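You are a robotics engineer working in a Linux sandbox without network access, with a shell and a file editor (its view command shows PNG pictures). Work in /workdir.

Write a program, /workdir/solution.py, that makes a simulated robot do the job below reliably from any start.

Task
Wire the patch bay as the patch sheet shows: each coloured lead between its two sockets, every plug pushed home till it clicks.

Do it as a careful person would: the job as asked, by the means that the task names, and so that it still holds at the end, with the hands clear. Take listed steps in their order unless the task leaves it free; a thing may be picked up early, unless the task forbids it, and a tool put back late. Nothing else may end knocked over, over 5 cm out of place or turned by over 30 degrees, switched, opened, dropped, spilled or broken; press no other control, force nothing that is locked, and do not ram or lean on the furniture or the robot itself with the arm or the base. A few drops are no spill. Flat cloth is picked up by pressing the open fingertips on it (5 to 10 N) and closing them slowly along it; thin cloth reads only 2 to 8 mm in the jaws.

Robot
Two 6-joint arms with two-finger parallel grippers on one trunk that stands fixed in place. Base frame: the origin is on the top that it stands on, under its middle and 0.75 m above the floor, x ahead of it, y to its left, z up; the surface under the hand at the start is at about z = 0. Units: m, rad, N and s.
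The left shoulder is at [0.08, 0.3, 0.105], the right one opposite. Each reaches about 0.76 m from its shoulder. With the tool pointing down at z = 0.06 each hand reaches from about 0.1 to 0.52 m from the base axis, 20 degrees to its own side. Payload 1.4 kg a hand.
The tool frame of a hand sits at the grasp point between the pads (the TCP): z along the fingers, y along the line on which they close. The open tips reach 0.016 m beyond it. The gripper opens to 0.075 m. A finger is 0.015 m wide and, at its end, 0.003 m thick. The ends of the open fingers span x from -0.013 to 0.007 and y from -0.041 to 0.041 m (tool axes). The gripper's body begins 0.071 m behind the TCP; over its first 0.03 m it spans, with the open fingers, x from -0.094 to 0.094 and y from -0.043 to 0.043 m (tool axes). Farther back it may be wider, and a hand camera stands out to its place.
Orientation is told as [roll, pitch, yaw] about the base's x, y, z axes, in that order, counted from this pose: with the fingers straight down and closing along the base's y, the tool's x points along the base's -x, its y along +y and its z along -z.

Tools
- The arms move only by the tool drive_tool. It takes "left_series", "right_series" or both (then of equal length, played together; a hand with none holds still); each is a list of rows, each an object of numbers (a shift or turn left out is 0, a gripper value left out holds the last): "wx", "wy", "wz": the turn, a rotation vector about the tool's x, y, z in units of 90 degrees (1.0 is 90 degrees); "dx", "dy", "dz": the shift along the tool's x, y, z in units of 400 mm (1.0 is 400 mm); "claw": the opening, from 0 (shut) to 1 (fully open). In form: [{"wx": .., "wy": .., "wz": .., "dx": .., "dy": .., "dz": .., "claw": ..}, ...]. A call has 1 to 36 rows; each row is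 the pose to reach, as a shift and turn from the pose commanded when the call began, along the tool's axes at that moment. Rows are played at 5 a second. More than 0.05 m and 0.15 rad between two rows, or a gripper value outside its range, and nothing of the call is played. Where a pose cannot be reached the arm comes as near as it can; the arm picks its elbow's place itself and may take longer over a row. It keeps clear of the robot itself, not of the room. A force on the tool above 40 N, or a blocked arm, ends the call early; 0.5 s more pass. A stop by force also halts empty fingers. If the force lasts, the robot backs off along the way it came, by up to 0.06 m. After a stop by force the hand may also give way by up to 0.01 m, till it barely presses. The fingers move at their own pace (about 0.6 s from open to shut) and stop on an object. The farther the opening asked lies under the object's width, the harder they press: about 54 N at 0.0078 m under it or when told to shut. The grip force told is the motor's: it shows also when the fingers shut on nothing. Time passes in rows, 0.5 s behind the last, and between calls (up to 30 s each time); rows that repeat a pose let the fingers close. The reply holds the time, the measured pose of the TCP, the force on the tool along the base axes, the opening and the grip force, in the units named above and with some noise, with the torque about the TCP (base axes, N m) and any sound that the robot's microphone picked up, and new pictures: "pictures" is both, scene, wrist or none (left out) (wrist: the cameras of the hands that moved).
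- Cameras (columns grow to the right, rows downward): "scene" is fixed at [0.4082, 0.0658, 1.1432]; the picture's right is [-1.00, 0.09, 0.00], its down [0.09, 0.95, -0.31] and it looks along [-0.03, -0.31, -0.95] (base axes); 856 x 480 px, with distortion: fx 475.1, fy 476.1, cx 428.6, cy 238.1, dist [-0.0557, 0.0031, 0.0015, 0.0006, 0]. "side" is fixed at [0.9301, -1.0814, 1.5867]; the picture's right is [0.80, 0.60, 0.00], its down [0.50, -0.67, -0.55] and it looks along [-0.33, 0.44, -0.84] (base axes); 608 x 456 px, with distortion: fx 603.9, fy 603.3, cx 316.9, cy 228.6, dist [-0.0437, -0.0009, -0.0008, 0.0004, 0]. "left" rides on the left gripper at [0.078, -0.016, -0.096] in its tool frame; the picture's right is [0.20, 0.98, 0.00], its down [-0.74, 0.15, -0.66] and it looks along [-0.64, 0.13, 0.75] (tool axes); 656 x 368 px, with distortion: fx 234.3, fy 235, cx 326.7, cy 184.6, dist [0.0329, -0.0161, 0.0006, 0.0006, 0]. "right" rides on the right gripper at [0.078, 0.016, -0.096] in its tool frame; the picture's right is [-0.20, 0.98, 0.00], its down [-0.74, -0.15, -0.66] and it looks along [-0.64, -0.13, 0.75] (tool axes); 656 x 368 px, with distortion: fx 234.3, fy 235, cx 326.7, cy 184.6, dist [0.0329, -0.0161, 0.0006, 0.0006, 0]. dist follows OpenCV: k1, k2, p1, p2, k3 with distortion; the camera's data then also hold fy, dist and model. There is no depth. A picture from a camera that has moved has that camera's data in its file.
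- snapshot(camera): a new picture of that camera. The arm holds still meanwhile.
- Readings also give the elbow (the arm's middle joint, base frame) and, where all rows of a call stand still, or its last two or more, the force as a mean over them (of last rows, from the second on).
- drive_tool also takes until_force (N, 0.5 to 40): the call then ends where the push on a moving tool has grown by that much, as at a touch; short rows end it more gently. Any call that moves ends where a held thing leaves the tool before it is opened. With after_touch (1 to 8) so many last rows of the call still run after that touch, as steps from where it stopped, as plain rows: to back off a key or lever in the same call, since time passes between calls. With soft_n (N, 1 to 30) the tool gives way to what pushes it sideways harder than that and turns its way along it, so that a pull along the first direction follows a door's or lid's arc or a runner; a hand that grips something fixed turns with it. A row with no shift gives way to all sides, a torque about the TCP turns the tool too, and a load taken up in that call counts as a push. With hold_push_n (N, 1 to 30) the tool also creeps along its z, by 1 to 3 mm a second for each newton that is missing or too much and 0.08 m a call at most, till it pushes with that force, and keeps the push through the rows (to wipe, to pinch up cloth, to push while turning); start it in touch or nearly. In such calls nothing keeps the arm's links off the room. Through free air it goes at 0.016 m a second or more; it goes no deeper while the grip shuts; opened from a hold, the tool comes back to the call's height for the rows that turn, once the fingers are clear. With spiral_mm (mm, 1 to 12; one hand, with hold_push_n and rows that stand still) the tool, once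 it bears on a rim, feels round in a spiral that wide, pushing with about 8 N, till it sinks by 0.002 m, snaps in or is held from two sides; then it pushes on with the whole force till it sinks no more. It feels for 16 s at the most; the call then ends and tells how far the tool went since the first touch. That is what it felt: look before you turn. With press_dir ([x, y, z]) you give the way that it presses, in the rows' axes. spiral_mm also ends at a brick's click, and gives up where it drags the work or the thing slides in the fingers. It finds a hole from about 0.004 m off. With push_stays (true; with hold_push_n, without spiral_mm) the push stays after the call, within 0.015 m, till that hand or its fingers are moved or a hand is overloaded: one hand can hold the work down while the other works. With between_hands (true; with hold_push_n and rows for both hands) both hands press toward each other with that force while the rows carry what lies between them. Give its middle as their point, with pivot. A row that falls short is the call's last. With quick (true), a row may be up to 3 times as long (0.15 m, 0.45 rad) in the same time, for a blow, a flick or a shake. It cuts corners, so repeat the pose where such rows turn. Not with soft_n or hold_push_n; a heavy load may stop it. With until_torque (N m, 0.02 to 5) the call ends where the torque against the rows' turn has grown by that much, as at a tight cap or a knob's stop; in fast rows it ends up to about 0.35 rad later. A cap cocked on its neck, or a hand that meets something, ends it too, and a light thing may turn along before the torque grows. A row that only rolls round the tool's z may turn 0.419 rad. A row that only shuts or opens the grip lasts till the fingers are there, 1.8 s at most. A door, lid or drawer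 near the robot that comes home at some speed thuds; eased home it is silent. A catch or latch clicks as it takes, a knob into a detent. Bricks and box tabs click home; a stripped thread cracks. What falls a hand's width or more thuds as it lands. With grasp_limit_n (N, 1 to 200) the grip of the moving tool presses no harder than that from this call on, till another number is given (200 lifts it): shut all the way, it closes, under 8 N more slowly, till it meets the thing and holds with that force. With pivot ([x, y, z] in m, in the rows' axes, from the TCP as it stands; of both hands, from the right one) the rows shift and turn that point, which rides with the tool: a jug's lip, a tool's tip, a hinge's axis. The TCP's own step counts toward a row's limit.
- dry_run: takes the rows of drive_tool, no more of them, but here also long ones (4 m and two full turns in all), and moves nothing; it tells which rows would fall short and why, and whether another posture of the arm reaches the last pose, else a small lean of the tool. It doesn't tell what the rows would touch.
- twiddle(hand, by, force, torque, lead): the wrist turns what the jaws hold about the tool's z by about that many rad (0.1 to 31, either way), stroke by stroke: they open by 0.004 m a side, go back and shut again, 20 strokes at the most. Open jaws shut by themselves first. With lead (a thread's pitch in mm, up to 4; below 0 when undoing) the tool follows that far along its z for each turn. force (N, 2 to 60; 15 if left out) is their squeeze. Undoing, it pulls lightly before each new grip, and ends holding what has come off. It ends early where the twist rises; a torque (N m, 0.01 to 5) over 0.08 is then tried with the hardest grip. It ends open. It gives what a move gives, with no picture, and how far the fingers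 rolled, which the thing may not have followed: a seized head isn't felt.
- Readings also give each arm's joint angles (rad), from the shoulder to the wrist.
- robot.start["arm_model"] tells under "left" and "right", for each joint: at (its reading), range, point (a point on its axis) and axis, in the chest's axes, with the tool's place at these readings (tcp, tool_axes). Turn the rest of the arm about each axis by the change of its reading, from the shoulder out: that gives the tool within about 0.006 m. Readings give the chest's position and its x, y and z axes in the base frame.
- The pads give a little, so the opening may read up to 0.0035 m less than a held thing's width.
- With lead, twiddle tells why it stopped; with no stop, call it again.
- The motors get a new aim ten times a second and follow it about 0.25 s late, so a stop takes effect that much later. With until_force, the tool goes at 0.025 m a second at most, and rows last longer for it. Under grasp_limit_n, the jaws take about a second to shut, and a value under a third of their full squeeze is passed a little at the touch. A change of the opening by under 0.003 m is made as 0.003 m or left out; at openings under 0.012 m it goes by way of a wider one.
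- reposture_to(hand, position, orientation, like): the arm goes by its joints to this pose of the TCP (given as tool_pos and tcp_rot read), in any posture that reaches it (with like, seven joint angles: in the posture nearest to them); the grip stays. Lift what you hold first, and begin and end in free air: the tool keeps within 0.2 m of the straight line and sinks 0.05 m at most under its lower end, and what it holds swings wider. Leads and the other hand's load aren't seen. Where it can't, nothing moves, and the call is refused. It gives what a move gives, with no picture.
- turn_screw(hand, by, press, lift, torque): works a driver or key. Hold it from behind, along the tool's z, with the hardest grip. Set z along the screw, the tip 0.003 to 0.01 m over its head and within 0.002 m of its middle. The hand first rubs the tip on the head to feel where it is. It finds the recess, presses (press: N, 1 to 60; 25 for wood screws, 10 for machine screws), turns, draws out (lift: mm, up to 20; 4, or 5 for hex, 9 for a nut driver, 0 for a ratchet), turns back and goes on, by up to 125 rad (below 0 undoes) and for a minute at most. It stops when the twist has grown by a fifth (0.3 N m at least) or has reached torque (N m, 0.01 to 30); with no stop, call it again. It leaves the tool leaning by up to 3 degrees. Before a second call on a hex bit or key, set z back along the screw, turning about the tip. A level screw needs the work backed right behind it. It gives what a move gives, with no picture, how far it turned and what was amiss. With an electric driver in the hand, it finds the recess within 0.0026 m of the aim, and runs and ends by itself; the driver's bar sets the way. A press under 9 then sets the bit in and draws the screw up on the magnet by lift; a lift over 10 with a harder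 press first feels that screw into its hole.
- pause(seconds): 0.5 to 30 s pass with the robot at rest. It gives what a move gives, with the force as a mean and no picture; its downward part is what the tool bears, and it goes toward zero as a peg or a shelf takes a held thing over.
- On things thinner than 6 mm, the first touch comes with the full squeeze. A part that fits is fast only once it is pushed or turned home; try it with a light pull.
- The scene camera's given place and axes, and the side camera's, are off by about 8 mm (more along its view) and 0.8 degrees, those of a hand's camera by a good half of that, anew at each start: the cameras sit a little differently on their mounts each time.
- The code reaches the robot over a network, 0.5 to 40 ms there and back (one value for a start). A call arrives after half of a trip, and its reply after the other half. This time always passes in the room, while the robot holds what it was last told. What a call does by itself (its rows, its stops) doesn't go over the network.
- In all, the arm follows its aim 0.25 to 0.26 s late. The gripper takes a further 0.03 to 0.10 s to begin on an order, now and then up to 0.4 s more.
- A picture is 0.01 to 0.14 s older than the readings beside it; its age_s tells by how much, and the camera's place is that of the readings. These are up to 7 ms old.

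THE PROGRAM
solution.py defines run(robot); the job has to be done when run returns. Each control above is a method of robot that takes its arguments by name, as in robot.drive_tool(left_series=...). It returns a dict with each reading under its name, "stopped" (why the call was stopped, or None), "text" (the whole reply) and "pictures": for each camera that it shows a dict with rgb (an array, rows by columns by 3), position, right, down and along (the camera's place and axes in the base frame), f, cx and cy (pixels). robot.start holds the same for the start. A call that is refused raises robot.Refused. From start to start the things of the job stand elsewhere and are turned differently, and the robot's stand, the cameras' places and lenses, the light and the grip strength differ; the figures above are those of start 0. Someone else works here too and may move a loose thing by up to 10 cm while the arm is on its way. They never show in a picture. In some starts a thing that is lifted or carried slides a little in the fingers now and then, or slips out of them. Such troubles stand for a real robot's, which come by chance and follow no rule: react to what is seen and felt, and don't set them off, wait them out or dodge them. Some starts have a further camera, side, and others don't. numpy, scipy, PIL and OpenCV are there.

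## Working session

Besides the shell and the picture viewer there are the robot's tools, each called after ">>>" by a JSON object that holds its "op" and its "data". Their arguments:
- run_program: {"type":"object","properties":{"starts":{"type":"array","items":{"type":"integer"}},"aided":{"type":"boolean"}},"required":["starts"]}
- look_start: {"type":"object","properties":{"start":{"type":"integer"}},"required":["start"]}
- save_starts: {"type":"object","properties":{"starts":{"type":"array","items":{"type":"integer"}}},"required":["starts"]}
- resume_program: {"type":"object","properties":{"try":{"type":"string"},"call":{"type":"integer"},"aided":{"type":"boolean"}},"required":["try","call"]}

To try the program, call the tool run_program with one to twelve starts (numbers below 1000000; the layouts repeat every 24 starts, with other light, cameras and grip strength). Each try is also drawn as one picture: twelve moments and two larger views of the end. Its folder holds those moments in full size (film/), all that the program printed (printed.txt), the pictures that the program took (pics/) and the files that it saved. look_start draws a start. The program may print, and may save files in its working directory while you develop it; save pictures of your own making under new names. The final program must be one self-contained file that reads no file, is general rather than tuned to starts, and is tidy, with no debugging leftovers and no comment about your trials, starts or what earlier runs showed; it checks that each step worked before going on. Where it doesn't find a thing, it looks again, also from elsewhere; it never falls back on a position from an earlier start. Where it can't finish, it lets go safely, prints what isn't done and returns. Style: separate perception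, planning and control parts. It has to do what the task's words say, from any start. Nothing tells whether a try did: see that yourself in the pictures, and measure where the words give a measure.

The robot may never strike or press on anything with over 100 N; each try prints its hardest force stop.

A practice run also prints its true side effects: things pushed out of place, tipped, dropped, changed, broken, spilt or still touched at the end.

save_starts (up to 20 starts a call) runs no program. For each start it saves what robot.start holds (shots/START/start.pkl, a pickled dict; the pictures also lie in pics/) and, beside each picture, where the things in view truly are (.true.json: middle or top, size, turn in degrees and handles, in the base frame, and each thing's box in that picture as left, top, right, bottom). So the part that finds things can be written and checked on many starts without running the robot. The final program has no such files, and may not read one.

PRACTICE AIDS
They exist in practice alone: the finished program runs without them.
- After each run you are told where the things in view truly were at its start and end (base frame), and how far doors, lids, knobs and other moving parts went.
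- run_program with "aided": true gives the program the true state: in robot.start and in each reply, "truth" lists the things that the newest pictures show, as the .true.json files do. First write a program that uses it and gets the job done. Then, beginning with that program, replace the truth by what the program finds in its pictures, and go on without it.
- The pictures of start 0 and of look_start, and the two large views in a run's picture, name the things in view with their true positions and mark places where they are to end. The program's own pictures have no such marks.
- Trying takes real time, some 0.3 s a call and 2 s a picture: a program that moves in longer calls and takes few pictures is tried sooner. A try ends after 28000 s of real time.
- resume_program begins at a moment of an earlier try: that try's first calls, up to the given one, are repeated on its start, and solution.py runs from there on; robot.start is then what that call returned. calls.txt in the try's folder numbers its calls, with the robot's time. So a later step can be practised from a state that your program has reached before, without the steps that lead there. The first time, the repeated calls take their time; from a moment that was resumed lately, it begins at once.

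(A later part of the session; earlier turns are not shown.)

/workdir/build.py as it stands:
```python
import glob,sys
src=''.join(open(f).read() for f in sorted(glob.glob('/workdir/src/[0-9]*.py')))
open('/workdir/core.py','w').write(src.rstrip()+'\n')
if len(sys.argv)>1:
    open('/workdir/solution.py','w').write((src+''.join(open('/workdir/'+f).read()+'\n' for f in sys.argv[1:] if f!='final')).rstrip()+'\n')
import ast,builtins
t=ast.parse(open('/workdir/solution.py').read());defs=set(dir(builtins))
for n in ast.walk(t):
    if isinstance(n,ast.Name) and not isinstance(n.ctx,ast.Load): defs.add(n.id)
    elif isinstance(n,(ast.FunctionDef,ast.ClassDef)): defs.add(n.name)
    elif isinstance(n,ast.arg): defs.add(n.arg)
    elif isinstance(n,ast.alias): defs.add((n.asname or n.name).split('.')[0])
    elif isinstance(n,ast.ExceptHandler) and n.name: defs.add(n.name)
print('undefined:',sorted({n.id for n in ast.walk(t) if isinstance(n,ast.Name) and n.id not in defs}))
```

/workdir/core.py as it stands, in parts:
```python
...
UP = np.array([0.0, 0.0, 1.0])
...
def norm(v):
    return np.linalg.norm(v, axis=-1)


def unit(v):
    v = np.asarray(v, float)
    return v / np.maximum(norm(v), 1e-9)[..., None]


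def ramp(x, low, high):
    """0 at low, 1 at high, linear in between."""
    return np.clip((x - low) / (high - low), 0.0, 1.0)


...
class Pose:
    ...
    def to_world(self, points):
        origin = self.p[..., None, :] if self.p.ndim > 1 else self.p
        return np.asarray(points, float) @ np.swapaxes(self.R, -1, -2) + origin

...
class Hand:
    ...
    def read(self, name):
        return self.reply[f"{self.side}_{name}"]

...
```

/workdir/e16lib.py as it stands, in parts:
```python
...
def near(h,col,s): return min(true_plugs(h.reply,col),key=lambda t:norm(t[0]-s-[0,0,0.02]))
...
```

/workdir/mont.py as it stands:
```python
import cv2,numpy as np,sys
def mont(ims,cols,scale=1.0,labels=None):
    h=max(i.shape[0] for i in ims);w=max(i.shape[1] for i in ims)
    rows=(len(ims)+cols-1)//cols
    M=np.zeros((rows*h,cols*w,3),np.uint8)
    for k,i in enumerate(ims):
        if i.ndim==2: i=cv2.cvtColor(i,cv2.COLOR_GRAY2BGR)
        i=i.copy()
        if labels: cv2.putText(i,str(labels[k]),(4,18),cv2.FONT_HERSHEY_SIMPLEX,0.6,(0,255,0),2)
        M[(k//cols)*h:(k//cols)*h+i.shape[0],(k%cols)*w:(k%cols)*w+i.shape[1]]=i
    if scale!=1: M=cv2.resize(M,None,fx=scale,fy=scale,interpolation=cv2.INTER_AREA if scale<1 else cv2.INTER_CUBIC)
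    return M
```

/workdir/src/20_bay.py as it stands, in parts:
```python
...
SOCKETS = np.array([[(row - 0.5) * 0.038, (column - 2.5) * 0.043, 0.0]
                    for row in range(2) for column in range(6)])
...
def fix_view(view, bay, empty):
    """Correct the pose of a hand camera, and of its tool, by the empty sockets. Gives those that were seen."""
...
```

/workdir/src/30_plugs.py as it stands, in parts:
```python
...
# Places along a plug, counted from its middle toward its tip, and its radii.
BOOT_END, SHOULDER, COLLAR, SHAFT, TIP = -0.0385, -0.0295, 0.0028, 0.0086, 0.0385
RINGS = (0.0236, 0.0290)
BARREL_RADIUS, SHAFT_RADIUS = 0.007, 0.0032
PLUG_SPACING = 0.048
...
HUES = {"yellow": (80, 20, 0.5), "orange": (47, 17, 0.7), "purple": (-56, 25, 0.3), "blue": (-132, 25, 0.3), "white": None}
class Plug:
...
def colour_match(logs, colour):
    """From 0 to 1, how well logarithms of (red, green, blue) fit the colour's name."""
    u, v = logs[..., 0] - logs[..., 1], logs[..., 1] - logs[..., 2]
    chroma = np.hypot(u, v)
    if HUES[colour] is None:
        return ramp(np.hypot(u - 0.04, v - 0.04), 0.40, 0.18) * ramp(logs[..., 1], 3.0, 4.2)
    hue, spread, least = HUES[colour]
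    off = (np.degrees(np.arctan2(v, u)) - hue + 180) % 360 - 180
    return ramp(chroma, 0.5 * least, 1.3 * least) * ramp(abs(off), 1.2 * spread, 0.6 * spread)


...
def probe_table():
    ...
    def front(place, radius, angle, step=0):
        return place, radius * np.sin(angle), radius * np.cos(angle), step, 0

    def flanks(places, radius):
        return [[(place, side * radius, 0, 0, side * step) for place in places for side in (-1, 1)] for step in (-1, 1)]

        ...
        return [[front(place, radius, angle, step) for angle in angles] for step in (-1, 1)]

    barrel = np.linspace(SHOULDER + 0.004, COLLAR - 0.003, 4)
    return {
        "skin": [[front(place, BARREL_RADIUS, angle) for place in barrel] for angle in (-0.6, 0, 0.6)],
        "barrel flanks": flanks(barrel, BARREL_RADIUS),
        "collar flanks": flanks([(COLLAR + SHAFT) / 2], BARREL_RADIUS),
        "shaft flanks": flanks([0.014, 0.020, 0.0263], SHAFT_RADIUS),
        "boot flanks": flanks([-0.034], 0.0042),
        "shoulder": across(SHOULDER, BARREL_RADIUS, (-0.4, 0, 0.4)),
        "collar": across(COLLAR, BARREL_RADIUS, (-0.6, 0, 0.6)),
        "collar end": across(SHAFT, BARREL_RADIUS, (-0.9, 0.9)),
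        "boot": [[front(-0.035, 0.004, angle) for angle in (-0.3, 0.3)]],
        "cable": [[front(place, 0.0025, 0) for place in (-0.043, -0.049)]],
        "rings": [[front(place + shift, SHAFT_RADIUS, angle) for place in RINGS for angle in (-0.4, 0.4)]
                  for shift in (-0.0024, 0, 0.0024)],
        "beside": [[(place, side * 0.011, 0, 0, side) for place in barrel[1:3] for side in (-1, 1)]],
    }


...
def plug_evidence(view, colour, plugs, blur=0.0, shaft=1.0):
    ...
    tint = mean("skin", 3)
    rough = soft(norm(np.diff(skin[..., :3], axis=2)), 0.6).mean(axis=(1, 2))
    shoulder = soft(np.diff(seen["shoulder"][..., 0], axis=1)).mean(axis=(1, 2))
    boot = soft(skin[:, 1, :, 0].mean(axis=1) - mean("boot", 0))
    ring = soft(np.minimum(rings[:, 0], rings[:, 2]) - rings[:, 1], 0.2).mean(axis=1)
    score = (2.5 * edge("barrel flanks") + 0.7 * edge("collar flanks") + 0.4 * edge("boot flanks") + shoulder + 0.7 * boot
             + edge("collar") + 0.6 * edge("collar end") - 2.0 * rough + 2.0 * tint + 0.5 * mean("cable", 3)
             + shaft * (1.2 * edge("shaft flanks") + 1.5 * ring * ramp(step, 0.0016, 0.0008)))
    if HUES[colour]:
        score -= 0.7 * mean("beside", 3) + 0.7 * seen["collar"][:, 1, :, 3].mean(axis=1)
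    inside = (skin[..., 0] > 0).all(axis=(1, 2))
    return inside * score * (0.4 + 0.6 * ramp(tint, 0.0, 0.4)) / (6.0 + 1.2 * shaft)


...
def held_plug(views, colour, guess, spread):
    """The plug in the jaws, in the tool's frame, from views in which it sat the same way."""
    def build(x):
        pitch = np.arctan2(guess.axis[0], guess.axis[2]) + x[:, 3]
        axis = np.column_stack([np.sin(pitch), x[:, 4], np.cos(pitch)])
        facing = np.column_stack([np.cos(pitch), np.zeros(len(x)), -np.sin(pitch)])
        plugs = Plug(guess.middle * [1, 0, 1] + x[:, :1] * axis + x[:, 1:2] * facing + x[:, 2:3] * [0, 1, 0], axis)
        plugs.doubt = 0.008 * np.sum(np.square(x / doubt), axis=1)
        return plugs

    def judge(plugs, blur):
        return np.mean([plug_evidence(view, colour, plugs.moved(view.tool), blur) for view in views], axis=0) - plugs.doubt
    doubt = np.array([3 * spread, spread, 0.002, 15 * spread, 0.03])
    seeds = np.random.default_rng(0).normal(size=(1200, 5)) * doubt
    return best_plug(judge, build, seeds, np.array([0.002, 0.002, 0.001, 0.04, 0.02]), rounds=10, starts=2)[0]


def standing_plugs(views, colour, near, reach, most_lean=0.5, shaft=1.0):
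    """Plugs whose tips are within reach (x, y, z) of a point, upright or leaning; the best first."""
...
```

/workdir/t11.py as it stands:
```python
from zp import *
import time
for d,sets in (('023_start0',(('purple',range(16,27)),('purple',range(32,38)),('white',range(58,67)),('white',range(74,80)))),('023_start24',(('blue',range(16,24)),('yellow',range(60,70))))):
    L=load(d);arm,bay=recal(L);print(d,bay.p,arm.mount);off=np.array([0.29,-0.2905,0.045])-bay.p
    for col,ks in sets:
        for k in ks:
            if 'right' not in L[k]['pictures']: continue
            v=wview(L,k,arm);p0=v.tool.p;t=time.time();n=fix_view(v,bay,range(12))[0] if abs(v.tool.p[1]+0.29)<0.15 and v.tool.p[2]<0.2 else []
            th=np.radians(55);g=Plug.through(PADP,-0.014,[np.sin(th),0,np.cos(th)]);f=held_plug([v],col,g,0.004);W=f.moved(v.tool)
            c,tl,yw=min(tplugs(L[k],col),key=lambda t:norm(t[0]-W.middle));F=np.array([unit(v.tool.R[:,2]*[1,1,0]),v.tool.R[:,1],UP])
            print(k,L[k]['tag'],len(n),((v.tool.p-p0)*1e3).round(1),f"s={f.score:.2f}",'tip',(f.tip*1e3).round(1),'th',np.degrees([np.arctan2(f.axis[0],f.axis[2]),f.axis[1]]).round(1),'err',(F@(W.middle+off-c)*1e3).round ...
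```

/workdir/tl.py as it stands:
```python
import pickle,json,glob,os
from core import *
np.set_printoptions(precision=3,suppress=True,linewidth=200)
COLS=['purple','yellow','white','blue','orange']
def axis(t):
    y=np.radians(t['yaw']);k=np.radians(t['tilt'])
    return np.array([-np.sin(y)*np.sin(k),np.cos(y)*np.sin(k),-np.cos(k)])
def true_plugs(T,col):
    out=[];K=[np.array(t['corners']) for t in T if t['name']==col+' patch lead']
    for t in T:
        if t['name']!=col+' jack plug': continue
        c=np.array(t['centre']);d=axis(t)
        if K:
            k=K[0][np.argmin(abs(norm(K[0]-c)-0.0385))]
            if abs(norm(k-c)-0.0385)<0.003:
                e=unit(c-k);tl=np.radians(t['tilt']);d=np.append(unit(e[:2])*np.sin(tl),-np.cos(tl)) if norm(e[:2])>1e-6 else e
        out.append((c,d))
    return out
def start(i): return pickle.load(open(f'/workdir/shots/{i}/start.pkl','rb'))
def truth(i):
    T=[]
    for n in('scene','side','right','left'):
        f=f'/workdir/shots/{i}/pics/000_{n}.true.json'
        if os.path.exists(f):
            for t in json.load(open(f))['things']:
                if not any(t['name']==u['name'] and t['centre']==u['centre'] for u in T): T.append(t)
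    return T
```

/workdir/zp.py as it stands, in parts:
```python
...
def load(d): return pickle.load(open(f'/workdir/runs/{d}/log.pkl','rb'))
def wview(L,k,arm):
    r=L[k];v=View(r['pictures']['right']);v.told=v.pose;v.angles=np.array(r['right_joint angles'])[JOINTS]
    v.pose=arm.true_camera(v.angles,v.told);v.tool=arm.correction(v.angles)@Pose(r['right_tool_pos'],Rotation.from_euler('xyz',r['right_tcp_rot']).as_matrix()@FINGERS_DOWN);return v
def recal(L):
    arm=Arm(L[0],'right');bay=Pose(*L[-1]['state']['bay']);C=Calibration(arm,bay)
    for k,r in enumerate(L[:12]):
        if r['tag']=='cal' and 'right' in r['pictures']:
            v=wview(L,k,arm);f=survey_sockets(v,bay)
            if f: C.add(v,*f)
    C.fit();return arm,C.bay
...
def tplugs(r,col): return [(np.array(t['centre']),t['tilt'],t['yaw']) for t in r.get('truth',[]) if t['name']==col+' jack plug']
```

View /workdir/v/a.png

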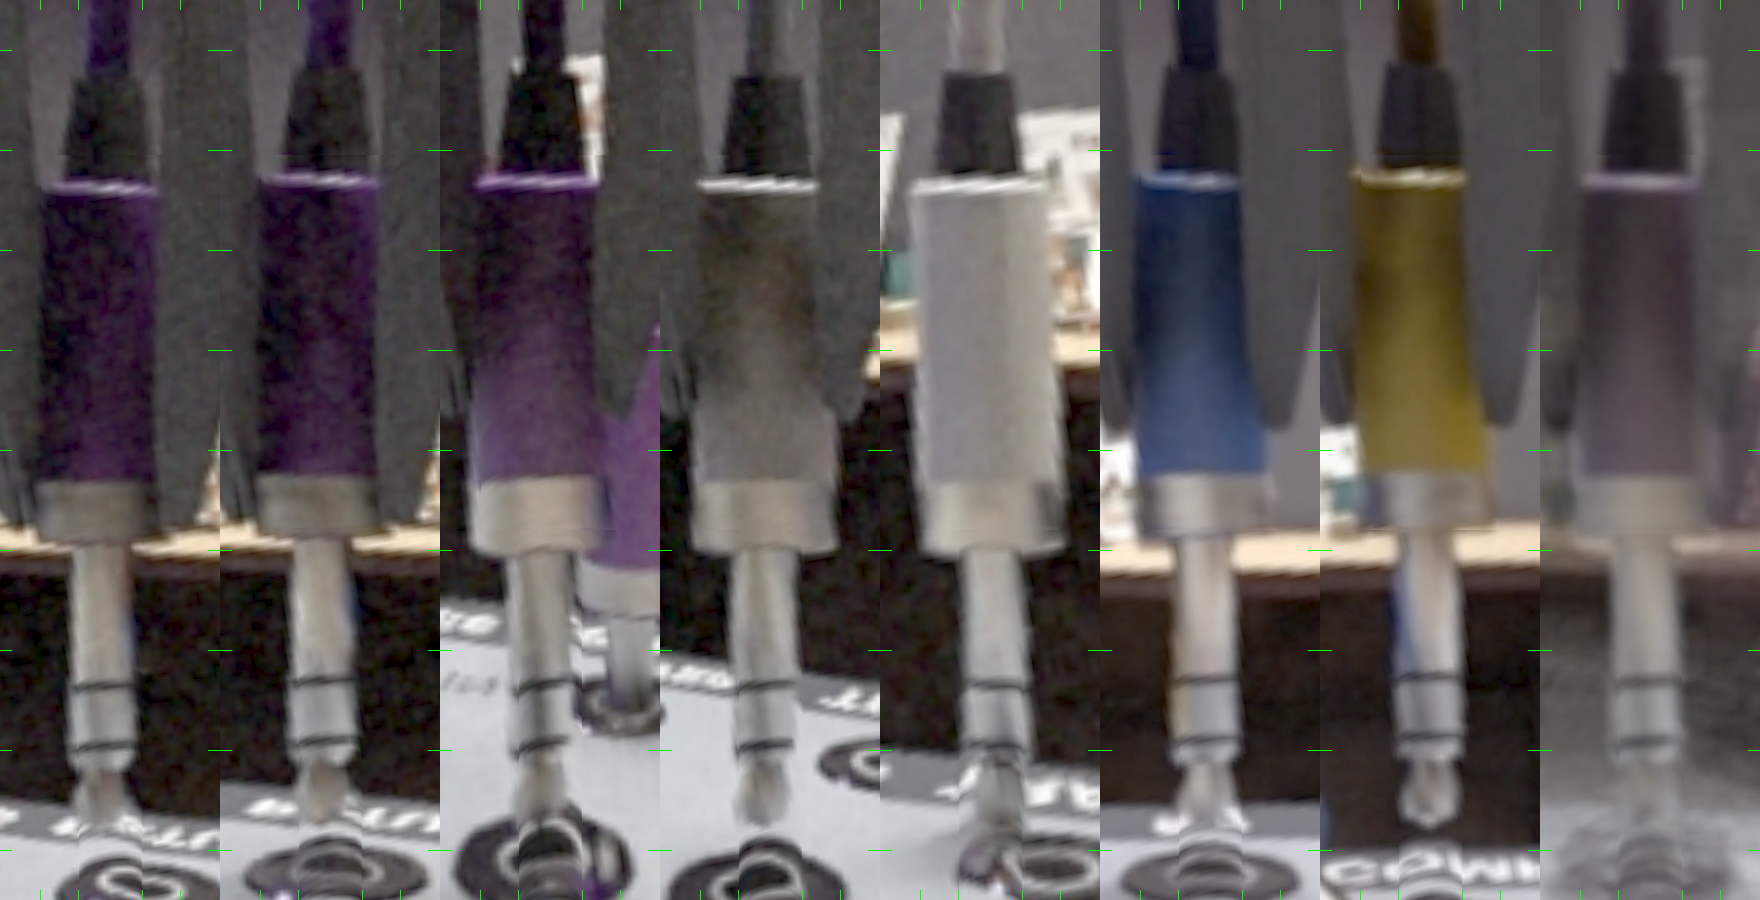

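```bash
cd /workdir; python3 - <<'E'
s=open('src/30_plugs.py').read()
s=s.replace("-0.0385, -0.0295, 0.0028, 0.0086, 0.0385","-0.0385, -0.0277, 0.0026, 0.0086, 0.0385").replace("(0.0236, 0.0290)","(0.0231, 0.0291)").replace("= 0.007, 0.0032","= 0.0068, 0.0032")
s=s.replace('''    if HUES[colour] is None:
        return ramp(np.hypot(u - 0.04, v - 0.04), 0.40, 0.18) * ramp(logs[..., 1], 3.0, 4.2)''','''    if not HUES.get(colour):
        lit = ramp(logs[..., 1], 3.0, 4.2) if colour == "white" else 1.0
        return lit * ramp(np.hypot(u - 0.04, v - 0.04), 0.45, 0.22)''')
s=s.replace("    if HUES[colour]:\n        score","    if HUES.get(colour):\n        score")
s=s.replace('''    doubt = np.array([3 * spread''','''    colour = colour if HUES[colour] else "grey"
    doubt = np.array([3 * spread''')
s=s.replace('flanks([-0.034], 0.0042)','flanks([-0.033], 0.004)').replace('front(-0.035, 0.004, angle)','front(-0.034, 0.004, angle)')
open('src/30_plugs.py','w').write(s)
E
python3 build.py final; python3 t11.py | grep -E "hover|align|peck|lower|grip|start" | cut -c1-130
cat > t13.py <<'E'
from zp import *
import time
for d,sets in (('023_start0',(('purple',(20,21,23,26,28,29,30),11),('white',(62,63,65,68,70,71,72),10))),('023_start24',(('blue',(20,21,22,25,27,28,29),6),('yellow',(64,65,68,71,73,74,75,76),7)))):
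    L=load(d);arm,bay=recal(L);off=np.array([0.29,-0.2905,0.045])-bay.p
    for col,ks,sa in sets:
        for k in ks:
            v=wview(L,k,arm);t=time.time();n=fix_view(v,bay,range(12))[0];S=bay.to_world(SOCKETS[sa]);h=unit(v.tool.R[:,2]*[1,1,0]);F=np.array([h,np.cross(UP,h),UP])
            c,tl,yw=max(tplugs(L[k],col),key=lambda t:norm((t[0]-S)[:2]));near=c-off;near[2]=0.045
            R=standing_plugs([v],col,near+[0.005,0.005,0],(0.03,0.03,0));f=R[0]
            print(k,L[k]['tag'],len(n),[round(r.score,2) for r in R],'tip-A',(F@(f.tip-S)*1e3).round(0)[:2],'lean',np.degrees(F@f.axis)[:2].round(0),'err',(F@(f.middle+off-c)*1e3).round(1),round(f.lean),tl,round(time.time()-t,2))
E
python3 t13.py
```

```text
undefined: []
023_start0 [ 0.29  -0.29   0.045] [ 0.    -0.     0.007  0.     0.004  0.001]
16 grip 0 [0. 0. 0.] s=1.00 tip [28.9 -0.7 38.7] th [55.5 -0.2] err [ 3.1  0.4 -2.6] lean 89.7 88 0.05
20 lower 7 [-1.5  1.  -0. ] s=1.00 tip [30.1  0.2 37.9] th [54.1  1.5] err [ 1.  -1.8  0.2] lean 0.9 1 0.08
21 hover 12 [-0.2  0.4 -0.7] s=1.03 tip [30.4  0.3 37.1] th [55.7  0.5] err [ 1.4 -0.8 -0.6] lean 1.1 1 0.08
22 align 11 [-0.5  1.2 -0.5] s=1.05 tip [30.4  0.1 37.2] th [54.7  0.6] err [ 0.4 -1.2  0.2] lean 0.4 0 0.09
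23 align 11 [-0.2  0.1 -0.6] s=1.05 tip [30.2  0.5 37.3] th [54.3 -0.1] err [ 0.3 -0.4  0.1] lean 0.8 1 0.08
24 peck 12 [-0.1  0.9 -0.6] s=1.00 tip [30.  -0.  37.9] th [53.7 -0.3] err [ 0.5 -0.  -0.7] lean 1.1 0 0.08
32 grip 11 [-0.6  0.4 -0.6] s=1.10 tip [35.1  0.9 49.5] th [46.6  0.6] err [-0.2 -0.9 -0.1] lean 9.2 10 0.07
34 hover 12 [-0.2 -0.2 -0.9] s=1.00 tip [35.   0.4 49.9] th [48.9  1.1] err [ 1.4 -0.7  0.2] lean 3.1 0 0.08
35 align 12 [-0.  -0.3 -1. ] s=1.00 tip [35.6  0.5 49.3] th [48.3  1.2] err [ 0.5 -1.5 -0.3] lean 2.9 0 0.08
36 align 12 [-0.4  0.7 -0.9] s=1.00 tip [35.6  0.2 49.5] th [48.9  0.6] err [ 1.4 -0.8 -0.6] lean 3.3 0 0.08
37 peck 12 [-0.   0.3 -1. ] s=0.95 tip [35.5 -0.3 49.7] th [50.5  0.4] err [ 2.2 -1.4 -0.4] lean 5.2 0 0.08
58 grip 0 [0. 0. 0.] s=1.12 tip [38.5  0.3 40.3] th [57.4  0.9] err [3.4 0.3 1.6] lean 89.8 90 0.04
62 lower 2 [-1.1 -0.6  0.7] s=1.00 tip [39.4  0.2 38.3] th [57.2 -0.1] err [ 1.  -0.8  0.8] lean 1.9 1 0.08
63 hover 9 [-0.5 -0.2 -0.3] s=1.02 tip [39.7 -0.7 38. ] th [57.2 -0.5] err [ 0.7 -1.  -0.3] lean 2.3 1 0.08
64 align 10 [-0.6  0.8 -0.3] s=1.03 tip [39.2 -0.5 39.1] th [54. -1.] err [-0.9 -0.8 -0.7] lean 5.8 1 0.08
65 align 10 [-0.8  0.7 -0.3] s=1.02 tip [39.3 -0.5 38.9] th [55.3 -0.5] err [-0.2 -0.6 -0.2] lean 4.3 1 0.08
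66 peck 10 [-0.2 -0.2 -0.3] s=1.00 tip [39.9 -0.  38. ] th [57.3 -0.3] err [-0.6 -0.3  0.4] lean 2.0 0 0.08
74 grip 8 [-0.   0.2 -0.3] s=1.13 tip [38.8 -0.3 45.9] th [52.5 -0.7] err [ 0.4 -0.9 -0.6] lean 0.1 1 0.07
76 hover 10 [-0.9 -0.1 -0.7] s=1.09 tip [38.5 -0.1 46. ] th [53.1 -0.5] err [ 0.5  0.1 -0.5] lean 1.9 1 0.08
77 align 10 [-0.8  0.5 -0.7] s=1.11 tip [38.  -0.3 46.2] th [52.2 -0.5] err [ 0.  -0.6 -0.5] lean 0.9 0 0.08
78 align 10 [-0.7  0.6 -0.8] s=1.07 tip [38.2  0.1 46.5] th [52.2  0.2] err [ 0.7 -0.7  0.3] lean 0.9 1 0.09
79 peck 10 [-0.2  0.4 -0.6] s=1.09 tip [39.   0.2 45.5] th [54.2  0.2] err [ 0.9 -0.8 -0.2] lean 3.1 1 0.09
023_start24 [ 0.289 -0.289  0.045] [ 0.001 -0.005 -0.    -0.002  0.006  0.002]
16 grip 0 [0. 0. 0.] s=0.91 tip [39.8  0.4 38.9] th [57.3  0. ] err [ 1.3 -1.3  1.3] lean 91.8 90 0.04
20 lower 0 [-0.  0.  0.] s=0.90 tip [39.7  0.4 40.1] th [55.3 -0.1] err [ 2.1  1.1 -0.7] lean 0.7 1 0.06
21 hover 6 [-0.3 -1.   0.6] s=0.88 tip [40.   0.7 39.4] th [57.2  0.2] err [ 0.9 -0.4 -0.2] lean 0.8 1 0.08
22 align 7 [-0.6 -2.   0.4] s=0.88 tip [39.9  0.7 39.3] th [56.8  0.3] err [ 1. -1.  0.] lean 0.7 1 0.09
23 peck 7 [ 0.1 -0.9  0.7] s=0.85 tip [40.3  1.1 38.6] th [57.5  0.8] err [ 0.8 -0.7 -0.2] lean 0.9 0 0.08
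60 grip 0 [0. 0. 0.] s=1.05 tip [37.5  0.2 42.2] th [52.2  0.9] err [ 1.9 -1.4  1.5] lean 86.8 90 0.05
64 lower 0 [-0. -0.  0.] s=0.95 tip [39.7  0.7 39.5] th [56.4  0.4] err [ 2.9  0.6 -1.6] lean 0.5 1 0.07
65 hover 7 [-0.6 -0.6  0.8] s=1.01 tip [39.7  0.5 39.8] th [55.6  0.2] err [ 0.9 -0.8  0.4] lean 1.3 1 0.08
66 align 7 [-0.4 -0.9  0.9] s=1.01 tip [39.7  0.7 39.6] th [55.8  0.3] err [ 0.8 -0.5  0.2] lean 1.4 1 0.08
67 align 7 [-0.3 -1.2  0.9] s=1.00 tip [39.7  0.3 39.7] th [54.7 -0. ] err [ 0.4 -0.5 -0.4] lean 2.5 1 0.09
68 align 7 [-0.6 -1.4  0.8] s=1.00 tip [39.9  0.3 39.6] th [55.7  0.3] err [ 0.7 -0.8  0.1] lean 1.6 1 0.09
69 peck 7 [-0.3 -1.6  1.1] s=1.00 tip [40.5  1.2 38.7] th [56.5  0.9] err [ 0.1 -0.8  0.2] lean 1.0 0 0.09
20 lower 7 [1.22] tip-A [  9. -54.] lean [ 2. 10.] err [ 1.  -0.8 -0.2] 11 11 0.18
21 hover 12 [1.22] tip-A [  9. -54.] lean [9. 9.] err [-0.1 -0.6 -0.4] 12 12 0.17
23 align 11 [1.22, 0.99] tip-A [ 10. -55.] lean [9. 6.] err [-0.2 -0.1 -0.1] 10 10 0.18
26 push3 10 [1.11] tip-A [  9. -55.] lean [12.  7.] err [ 0.7 -1.2 -0.6] 14 14 0.18
28 relax 10 [0.86, 0.83] tip-A [  1. -49.] lean [-12.  19.] err [ 7.3 -4.6 -2.6] 23 12 0.18
29 back 12 [0.91] tip-A [ 10. -54.] lean [9. 9.] err [ 1.9 -2.2 -0.4] 13 12 0.19
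30 near 12 [1.28] tip-A [  8. -54.] lean [10.  6.] err [ 0.2 -0.4 -0.3] 11 12 0.18
62 lower 2 [1.29, 0.98] tip-A [ 16. -49.] lean [-3. 11.] err [ 1.4 -0.9 -0.3] 12 12 0.18
63 hover 9 [1.24] tip-A [ 16. -49.] lean [ 7. 10.] err [ 0.5 -0.7 -0.4] 12 12 0.17
65 align 10 [1.19, 0.96] tip-A [ 17. -50.] lean [6. 9.] err [-0.2 -0.7 -0.2] 11 12 0.18
68 push3 10 [1.16] tip-A [ 16. -49.] lean [ 7. 12.] err [ 0.1 -0.5 -0.7] 14 15 0.17
70 relax 10 [0.97, 0.75] tip-A [ 17. -49.] lean [4. 5.] err [ 1.2 -1.1  0.3] 6 5 0.19
71 back 12 [0.95] tip-A [ 17. -50.] lean [3. 1.] err [ 1.4 -1.  -0.5] 3 2 0.18
72 near 10 [1.24] tip-A [ 15. -48.] lean [2. 2.] err [-0.7  0.2 -0.5] 3 2 0.19
20 lower 0 [1.14] tip-A [14. 44.] lean [  3. -13.] err [-2.6  0.9 -0.6] 13 14 0.16
21 hover 6 [1.2] tip-A [14. 43.] lean [ 0. -9.] err [ 0.4 -1.   0.1] 9 10 0.18
22 align 7 [1.16] tip-A [15. 42.] lean [  3. -11.] err [ 0.8 -0.9 -0.2] 11 12 0.18
25 push3 5 [1.11] tip-A [15. 43.] lean [  6. -13.] err [-1.4 -0.3 -0.7] 14 14 0.19
27 relax 5 [1.07] tip-A [17. 42.] lean [ 1. -3.] err [ 1.3 -0.3 -0.6] 4 3 0.19
28 back 8 [1.16] tip-A [14. 42.] lean [ 3. -2.] err [-1.2 -0.1 -0.6] 3 2 0.19
29 near 11 [1.18] tip-A [15. 43.] lean [ 1. -1.] err [-0.5  0.1 -0.5] 2 2 0.18
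64 lower 0 [1.24] tip-A [19. 40.] lean [  1. -13.] err [-2.8  0.1 -0.5] 13 14 0.17
65 hover 7 [1.24] tip-A [21. 40.] lean [  3. -11.] err [-0.4 -0.2 -0.3] 12 12 0.18
68 align 7 [1.24, 1.02] tip-A [21. 40.] lean [  7. -15.] err [ 0.1 -0.9 -0.2] 17 17 0.2
71 push3 0 [0.94] tip-A [20. 42.] lean [ 27. -14.] err [-11.1  -1.9  -3.6] 33 22 0.18
73 relax 7 [0.77, 0.62] tip-A [35. -8.] lean [19. -4.] err [ 19.2 -34.3   6.2] 20 40 0.23
74 back 9 [1.09] tip-A [-2.  1.] lean [18.  0.] err [ -0.2 -32.1   5.6] 18 38 0.23
75 near 10 [1.16] tip-A [-10.   9.] lean [8. 3.] err [  7.6 -30.9   5.1] 8 34 0.22
76 near 10 [1.15] tip-A [-11.  10.] lean [8. 3.] err [  7.4 -30.5   5.1] 8 34 0.23
```

```bash
cd /workdir; ls; wc -l src/*.py dev.py build.py e16lib.py e19.py zp.py tl.py; cat src/10_geometry.py
```

```text
bay0.py
build.py
cal.pkl
cal1.py
cal2.py
cal3.pkl
cal3.py
cal4.py
cal5.py
cal6.py
core.py
dev.py
e1.py
e10.py
e11.py
e12.py
e13.py
e14.py
e15.py
e16.py
e16lib.py
e17.py
e18.py
e19.py
e2.py
e20.py
e3.py
e4.py
e5.py
e6.py
e7.py
e8.py
e9.py
geo0.py
kin0.py
lib0.py
m1.py
m2.py
mont.py
pics
runs
sh.sh
sh2.py
shots
solution.py
src
start0
t1.py
t10.py
t11.py
t12.py
t13.py
t2.py
t3.py
t4.py
t5.py
t6.py
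t7.py
t8.py
t9.py
tl.py
v
vr.py
vw.py
vz.py
zp.py
  156 src/10_geometry.py
  103 src/20_bay.py
  224 src/30_plugs.py
  140 src/50_arm.py
  111 src/70_hand.py
   92 dev.py
   14 build.py
  108 e16lib.py
   84 e19.py
   21 zp.py
   27 tl.py
 1080 total
"""Wire the patch bay as the patch sheet shows.

Parts: geometry, perception (bay, sheet, plugs), arm model, planning, control, the job.
Units are metres and radians unless a name says otherwise.
"""
import re

import cv2
import numpy as np
from scipy.optimize import least_squares
from scipy.spatial.transform import Rotation

# =============================================================================
# Geometry
# =============================================================================

UP = np.array([0.0, 0.0, 1.0])
FINGERS_DOWN = np.diag([-1.0, 1.0, -1.0])


def norm(v):
    return np.linalg.norm(v, axis=-1)


def unit(v):
    v = np.asarray(v, float)
    return v / np.maximum(norm(v), 1e-9)[..., None]


def ramp(x, low, high):
    """0 at low, 1 at high, linear in between."""
    return np.clip((x - low) / (high - low), 0.0, 1.0)


def turn(rotvec):
    rotvec = np.asarray(rotvec, float)
    return Rotation.from_rotvec(rotvec.reshape(-1, 3)).as_matrix().reshape(rotvec.shape + (3,))


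def rotvec_of(R):
    return Rotation.from_matrix(R.reshape(-1, 3, 3)).as_rotvec().reshape(R.shape[:-1])


def attitude(yaw_deg, tilt_deg=0.0, roll_deg=0.0):
    """Tool axes; a positive tilt lowers the camera and swings the fingers away from it."""
    yaw, tilt, roll = np.radians([yaw_deg, tilt_deg, roll_deg])
    return turn([0, 0, yaw]) @ turn([0, -tilt, 0]) @ turn([roll, 0, 0]) @ FINGERS_DOWN


class Pose:
    """A place and three axes (the columns of R), or a stack of them."""

    def __init__(self, p, R=None):
        self.p = np.asarray(p, float)
        self.R = np.eye(3) if R is None else np.asarray(R, float)

    @staticmethod
    def stack(poses):
        return Pose([pose.p for pose in poses], [pose.R for pose in poses])

    @staticmethod
    def placing(own_point, at, R):
        """The pose with axes R that brings its own point to the place at."""
        return Pose(at - R @ own_point, R)

    def __getitem__(self, index):
        return Pose(self.p[index], self.R[index])

    def __matmul__(self, other):
        return Pose(self.p + (self.R @ other.p[..., None])[..., 0], self.R @ other.R)

    def inverse(self):
        back = np.swapaxes(self.R, -1, -2)
        return Pose(-(back @ self.p[..., None])[..., 0], back)

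    def to_world(self, points):
        origin = self.p[..., None, :] if self.p.ndim > 1 else self.p
        return np.asarray(points, float) @ np.swapaxes(self.R, -1, -2) + origin

    def to_own(self, points):
        return (np.asarray(points, float) - self.p) @ self.R

    def shifted(self, step):
        return Pose(self.p + step, self.R)

    def nudged(self, step):
        """Shifted by step[:3] and turned by step[3:], both along the outer axes."""
        return Pose(self.p + step[:3], turn(step[3:]) @ self.R)

    def gap_to(self, other):
        """Distance and angle to another pose."""
        return norm(other.p - self.p), norm(rotvec_of(np.swapaxes(self.R, -1, -2) @ other.R))


class View:
    """A picture with its lens and the pose of its camera."""

    def __init__(self, picture):
        self.rgb = np.asarray(picture["rgb"])
        u, _, vt = np.linalg.svd(np.column_stack([picture[k] for k in ("right", "down", "along")]))
        self.pose = Pose(picture["position"], u @ vt)
        self.focal = np.array([picture["f"], picture.get("fy", picture["f"])], float)
        self.middle = np.array([picture["cx"], picture["cy"]], float)
        self.dist = np.asarray(picture.get("dist", np.zeros(5)), float)
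        self.open = np.ones(self.rgb.shape[:2], np.float32)
        self.logs = np.log(self.rgb.astype(np.float32) + 6)
        self.grey = np.log(self.rgb.mean(axis=2, dtype=np.float32) + 12)
        self.channels = {}

    def project(self, points, pose=None):
        """Pixels of the points; far outside the picture for points that the lens can't see."""
        own = (pose or self.pose).to_own(points)
        depth = np.maximum(own[..., 2], 1e-4)
        x, y = own[..., 0] / depth, own[..., 1] / depth
        r2 = np.minimum(x * x + y * y, 3.5)
        k1, k2, p1, p2, k3 = self.dist
        gain = 1 + r2 * (k1 + r2 * (k2 + r2 * k3))
        bent = np.stack([x * gain + 2 * p1 * np.clip(x * y, -2, 2) + p2 * (r2 + 2 * np.minimum(x * x, r2)),
                         y * gain + 2 * p2 * np.clip(x * y, -2, 2) + p1 * (r2 + 2 * np.minimum(y * y, r2))], -1)
        return np.clip(bent * self.focal + self.middle, -2e4, 2e4)

    def rays(self, pixels):
        lens = np.array([[self.focal[0], 0, self.middle[0]], [0, self.focal[1], self.middle[1]], [0, 0, 1]])
        flat = cv2.undistortPoints(np.asarray(pixels, float).reshape(-1, 1, 2), lens, self.dist).reshape(-1, 2)
        return unit(np.column_stack([flat, np.ones(len(flat))]) @ self.pose.R.T)

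    def sample(self, image, points):
        """Values of an image of this view where the points are seen."""
        return sample_image(image, self.project(points))


def sample_image(image, pixels):
    """Interpolated values at the pixels; 0 outside the image."""
    flat = pixels.reshape(-1, 2).astype(np.float32)
    padded = np.vstack([flat, np.zeros((-len(flat) % 512, 2), np.float32)]).reshape(-1, 512, 2)
    values = cv2.remap(image, padded, None, cv2.INTER_LINEAR, borderMode=cv2.BORDER_CONSTANT)
    return values.reshape((-1,) + image.shape[2:])[:len(flat)].reshape(pixels.shape[:-1] + image.shape[2:])


def plane_grid(half_x, half_y, cell):
    """Points of a grid in the plane z = 0: rows along x, columns along y."""
    nx, ny = round(half_x / cell), round(half_y / cell)
    x, y = np.meshgrid(np.arange(-nx, nx + 1) * cell, np.arange(-ny, ny + 1) * cell, indexing="ij")
    return np.stack([x, y, np.zeros_like(x)], -1)


def peak_of(scores):
    """Height of the highest peak, and its offset in cells from the middle of the scores."""
    i, j = np.unravel_index(np.argmax(scores), scores.shape)
    place = np.array([i, j], float)
    if 0 < i < scores.shape[0] - 1 and 0 < j < scores.shape[1] - 1:
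        for axis, (before, at, after) in enumerate((scores[i - 1:i + 2, j], scores[i, j - 1:j + 2])):
            place[axis] += 0.5 * (before - after) / min(before + after - 2 * at, -1e-9)
    return float(scores[i, j]), place - (np.array(scores.shape) - 1) / 2
```

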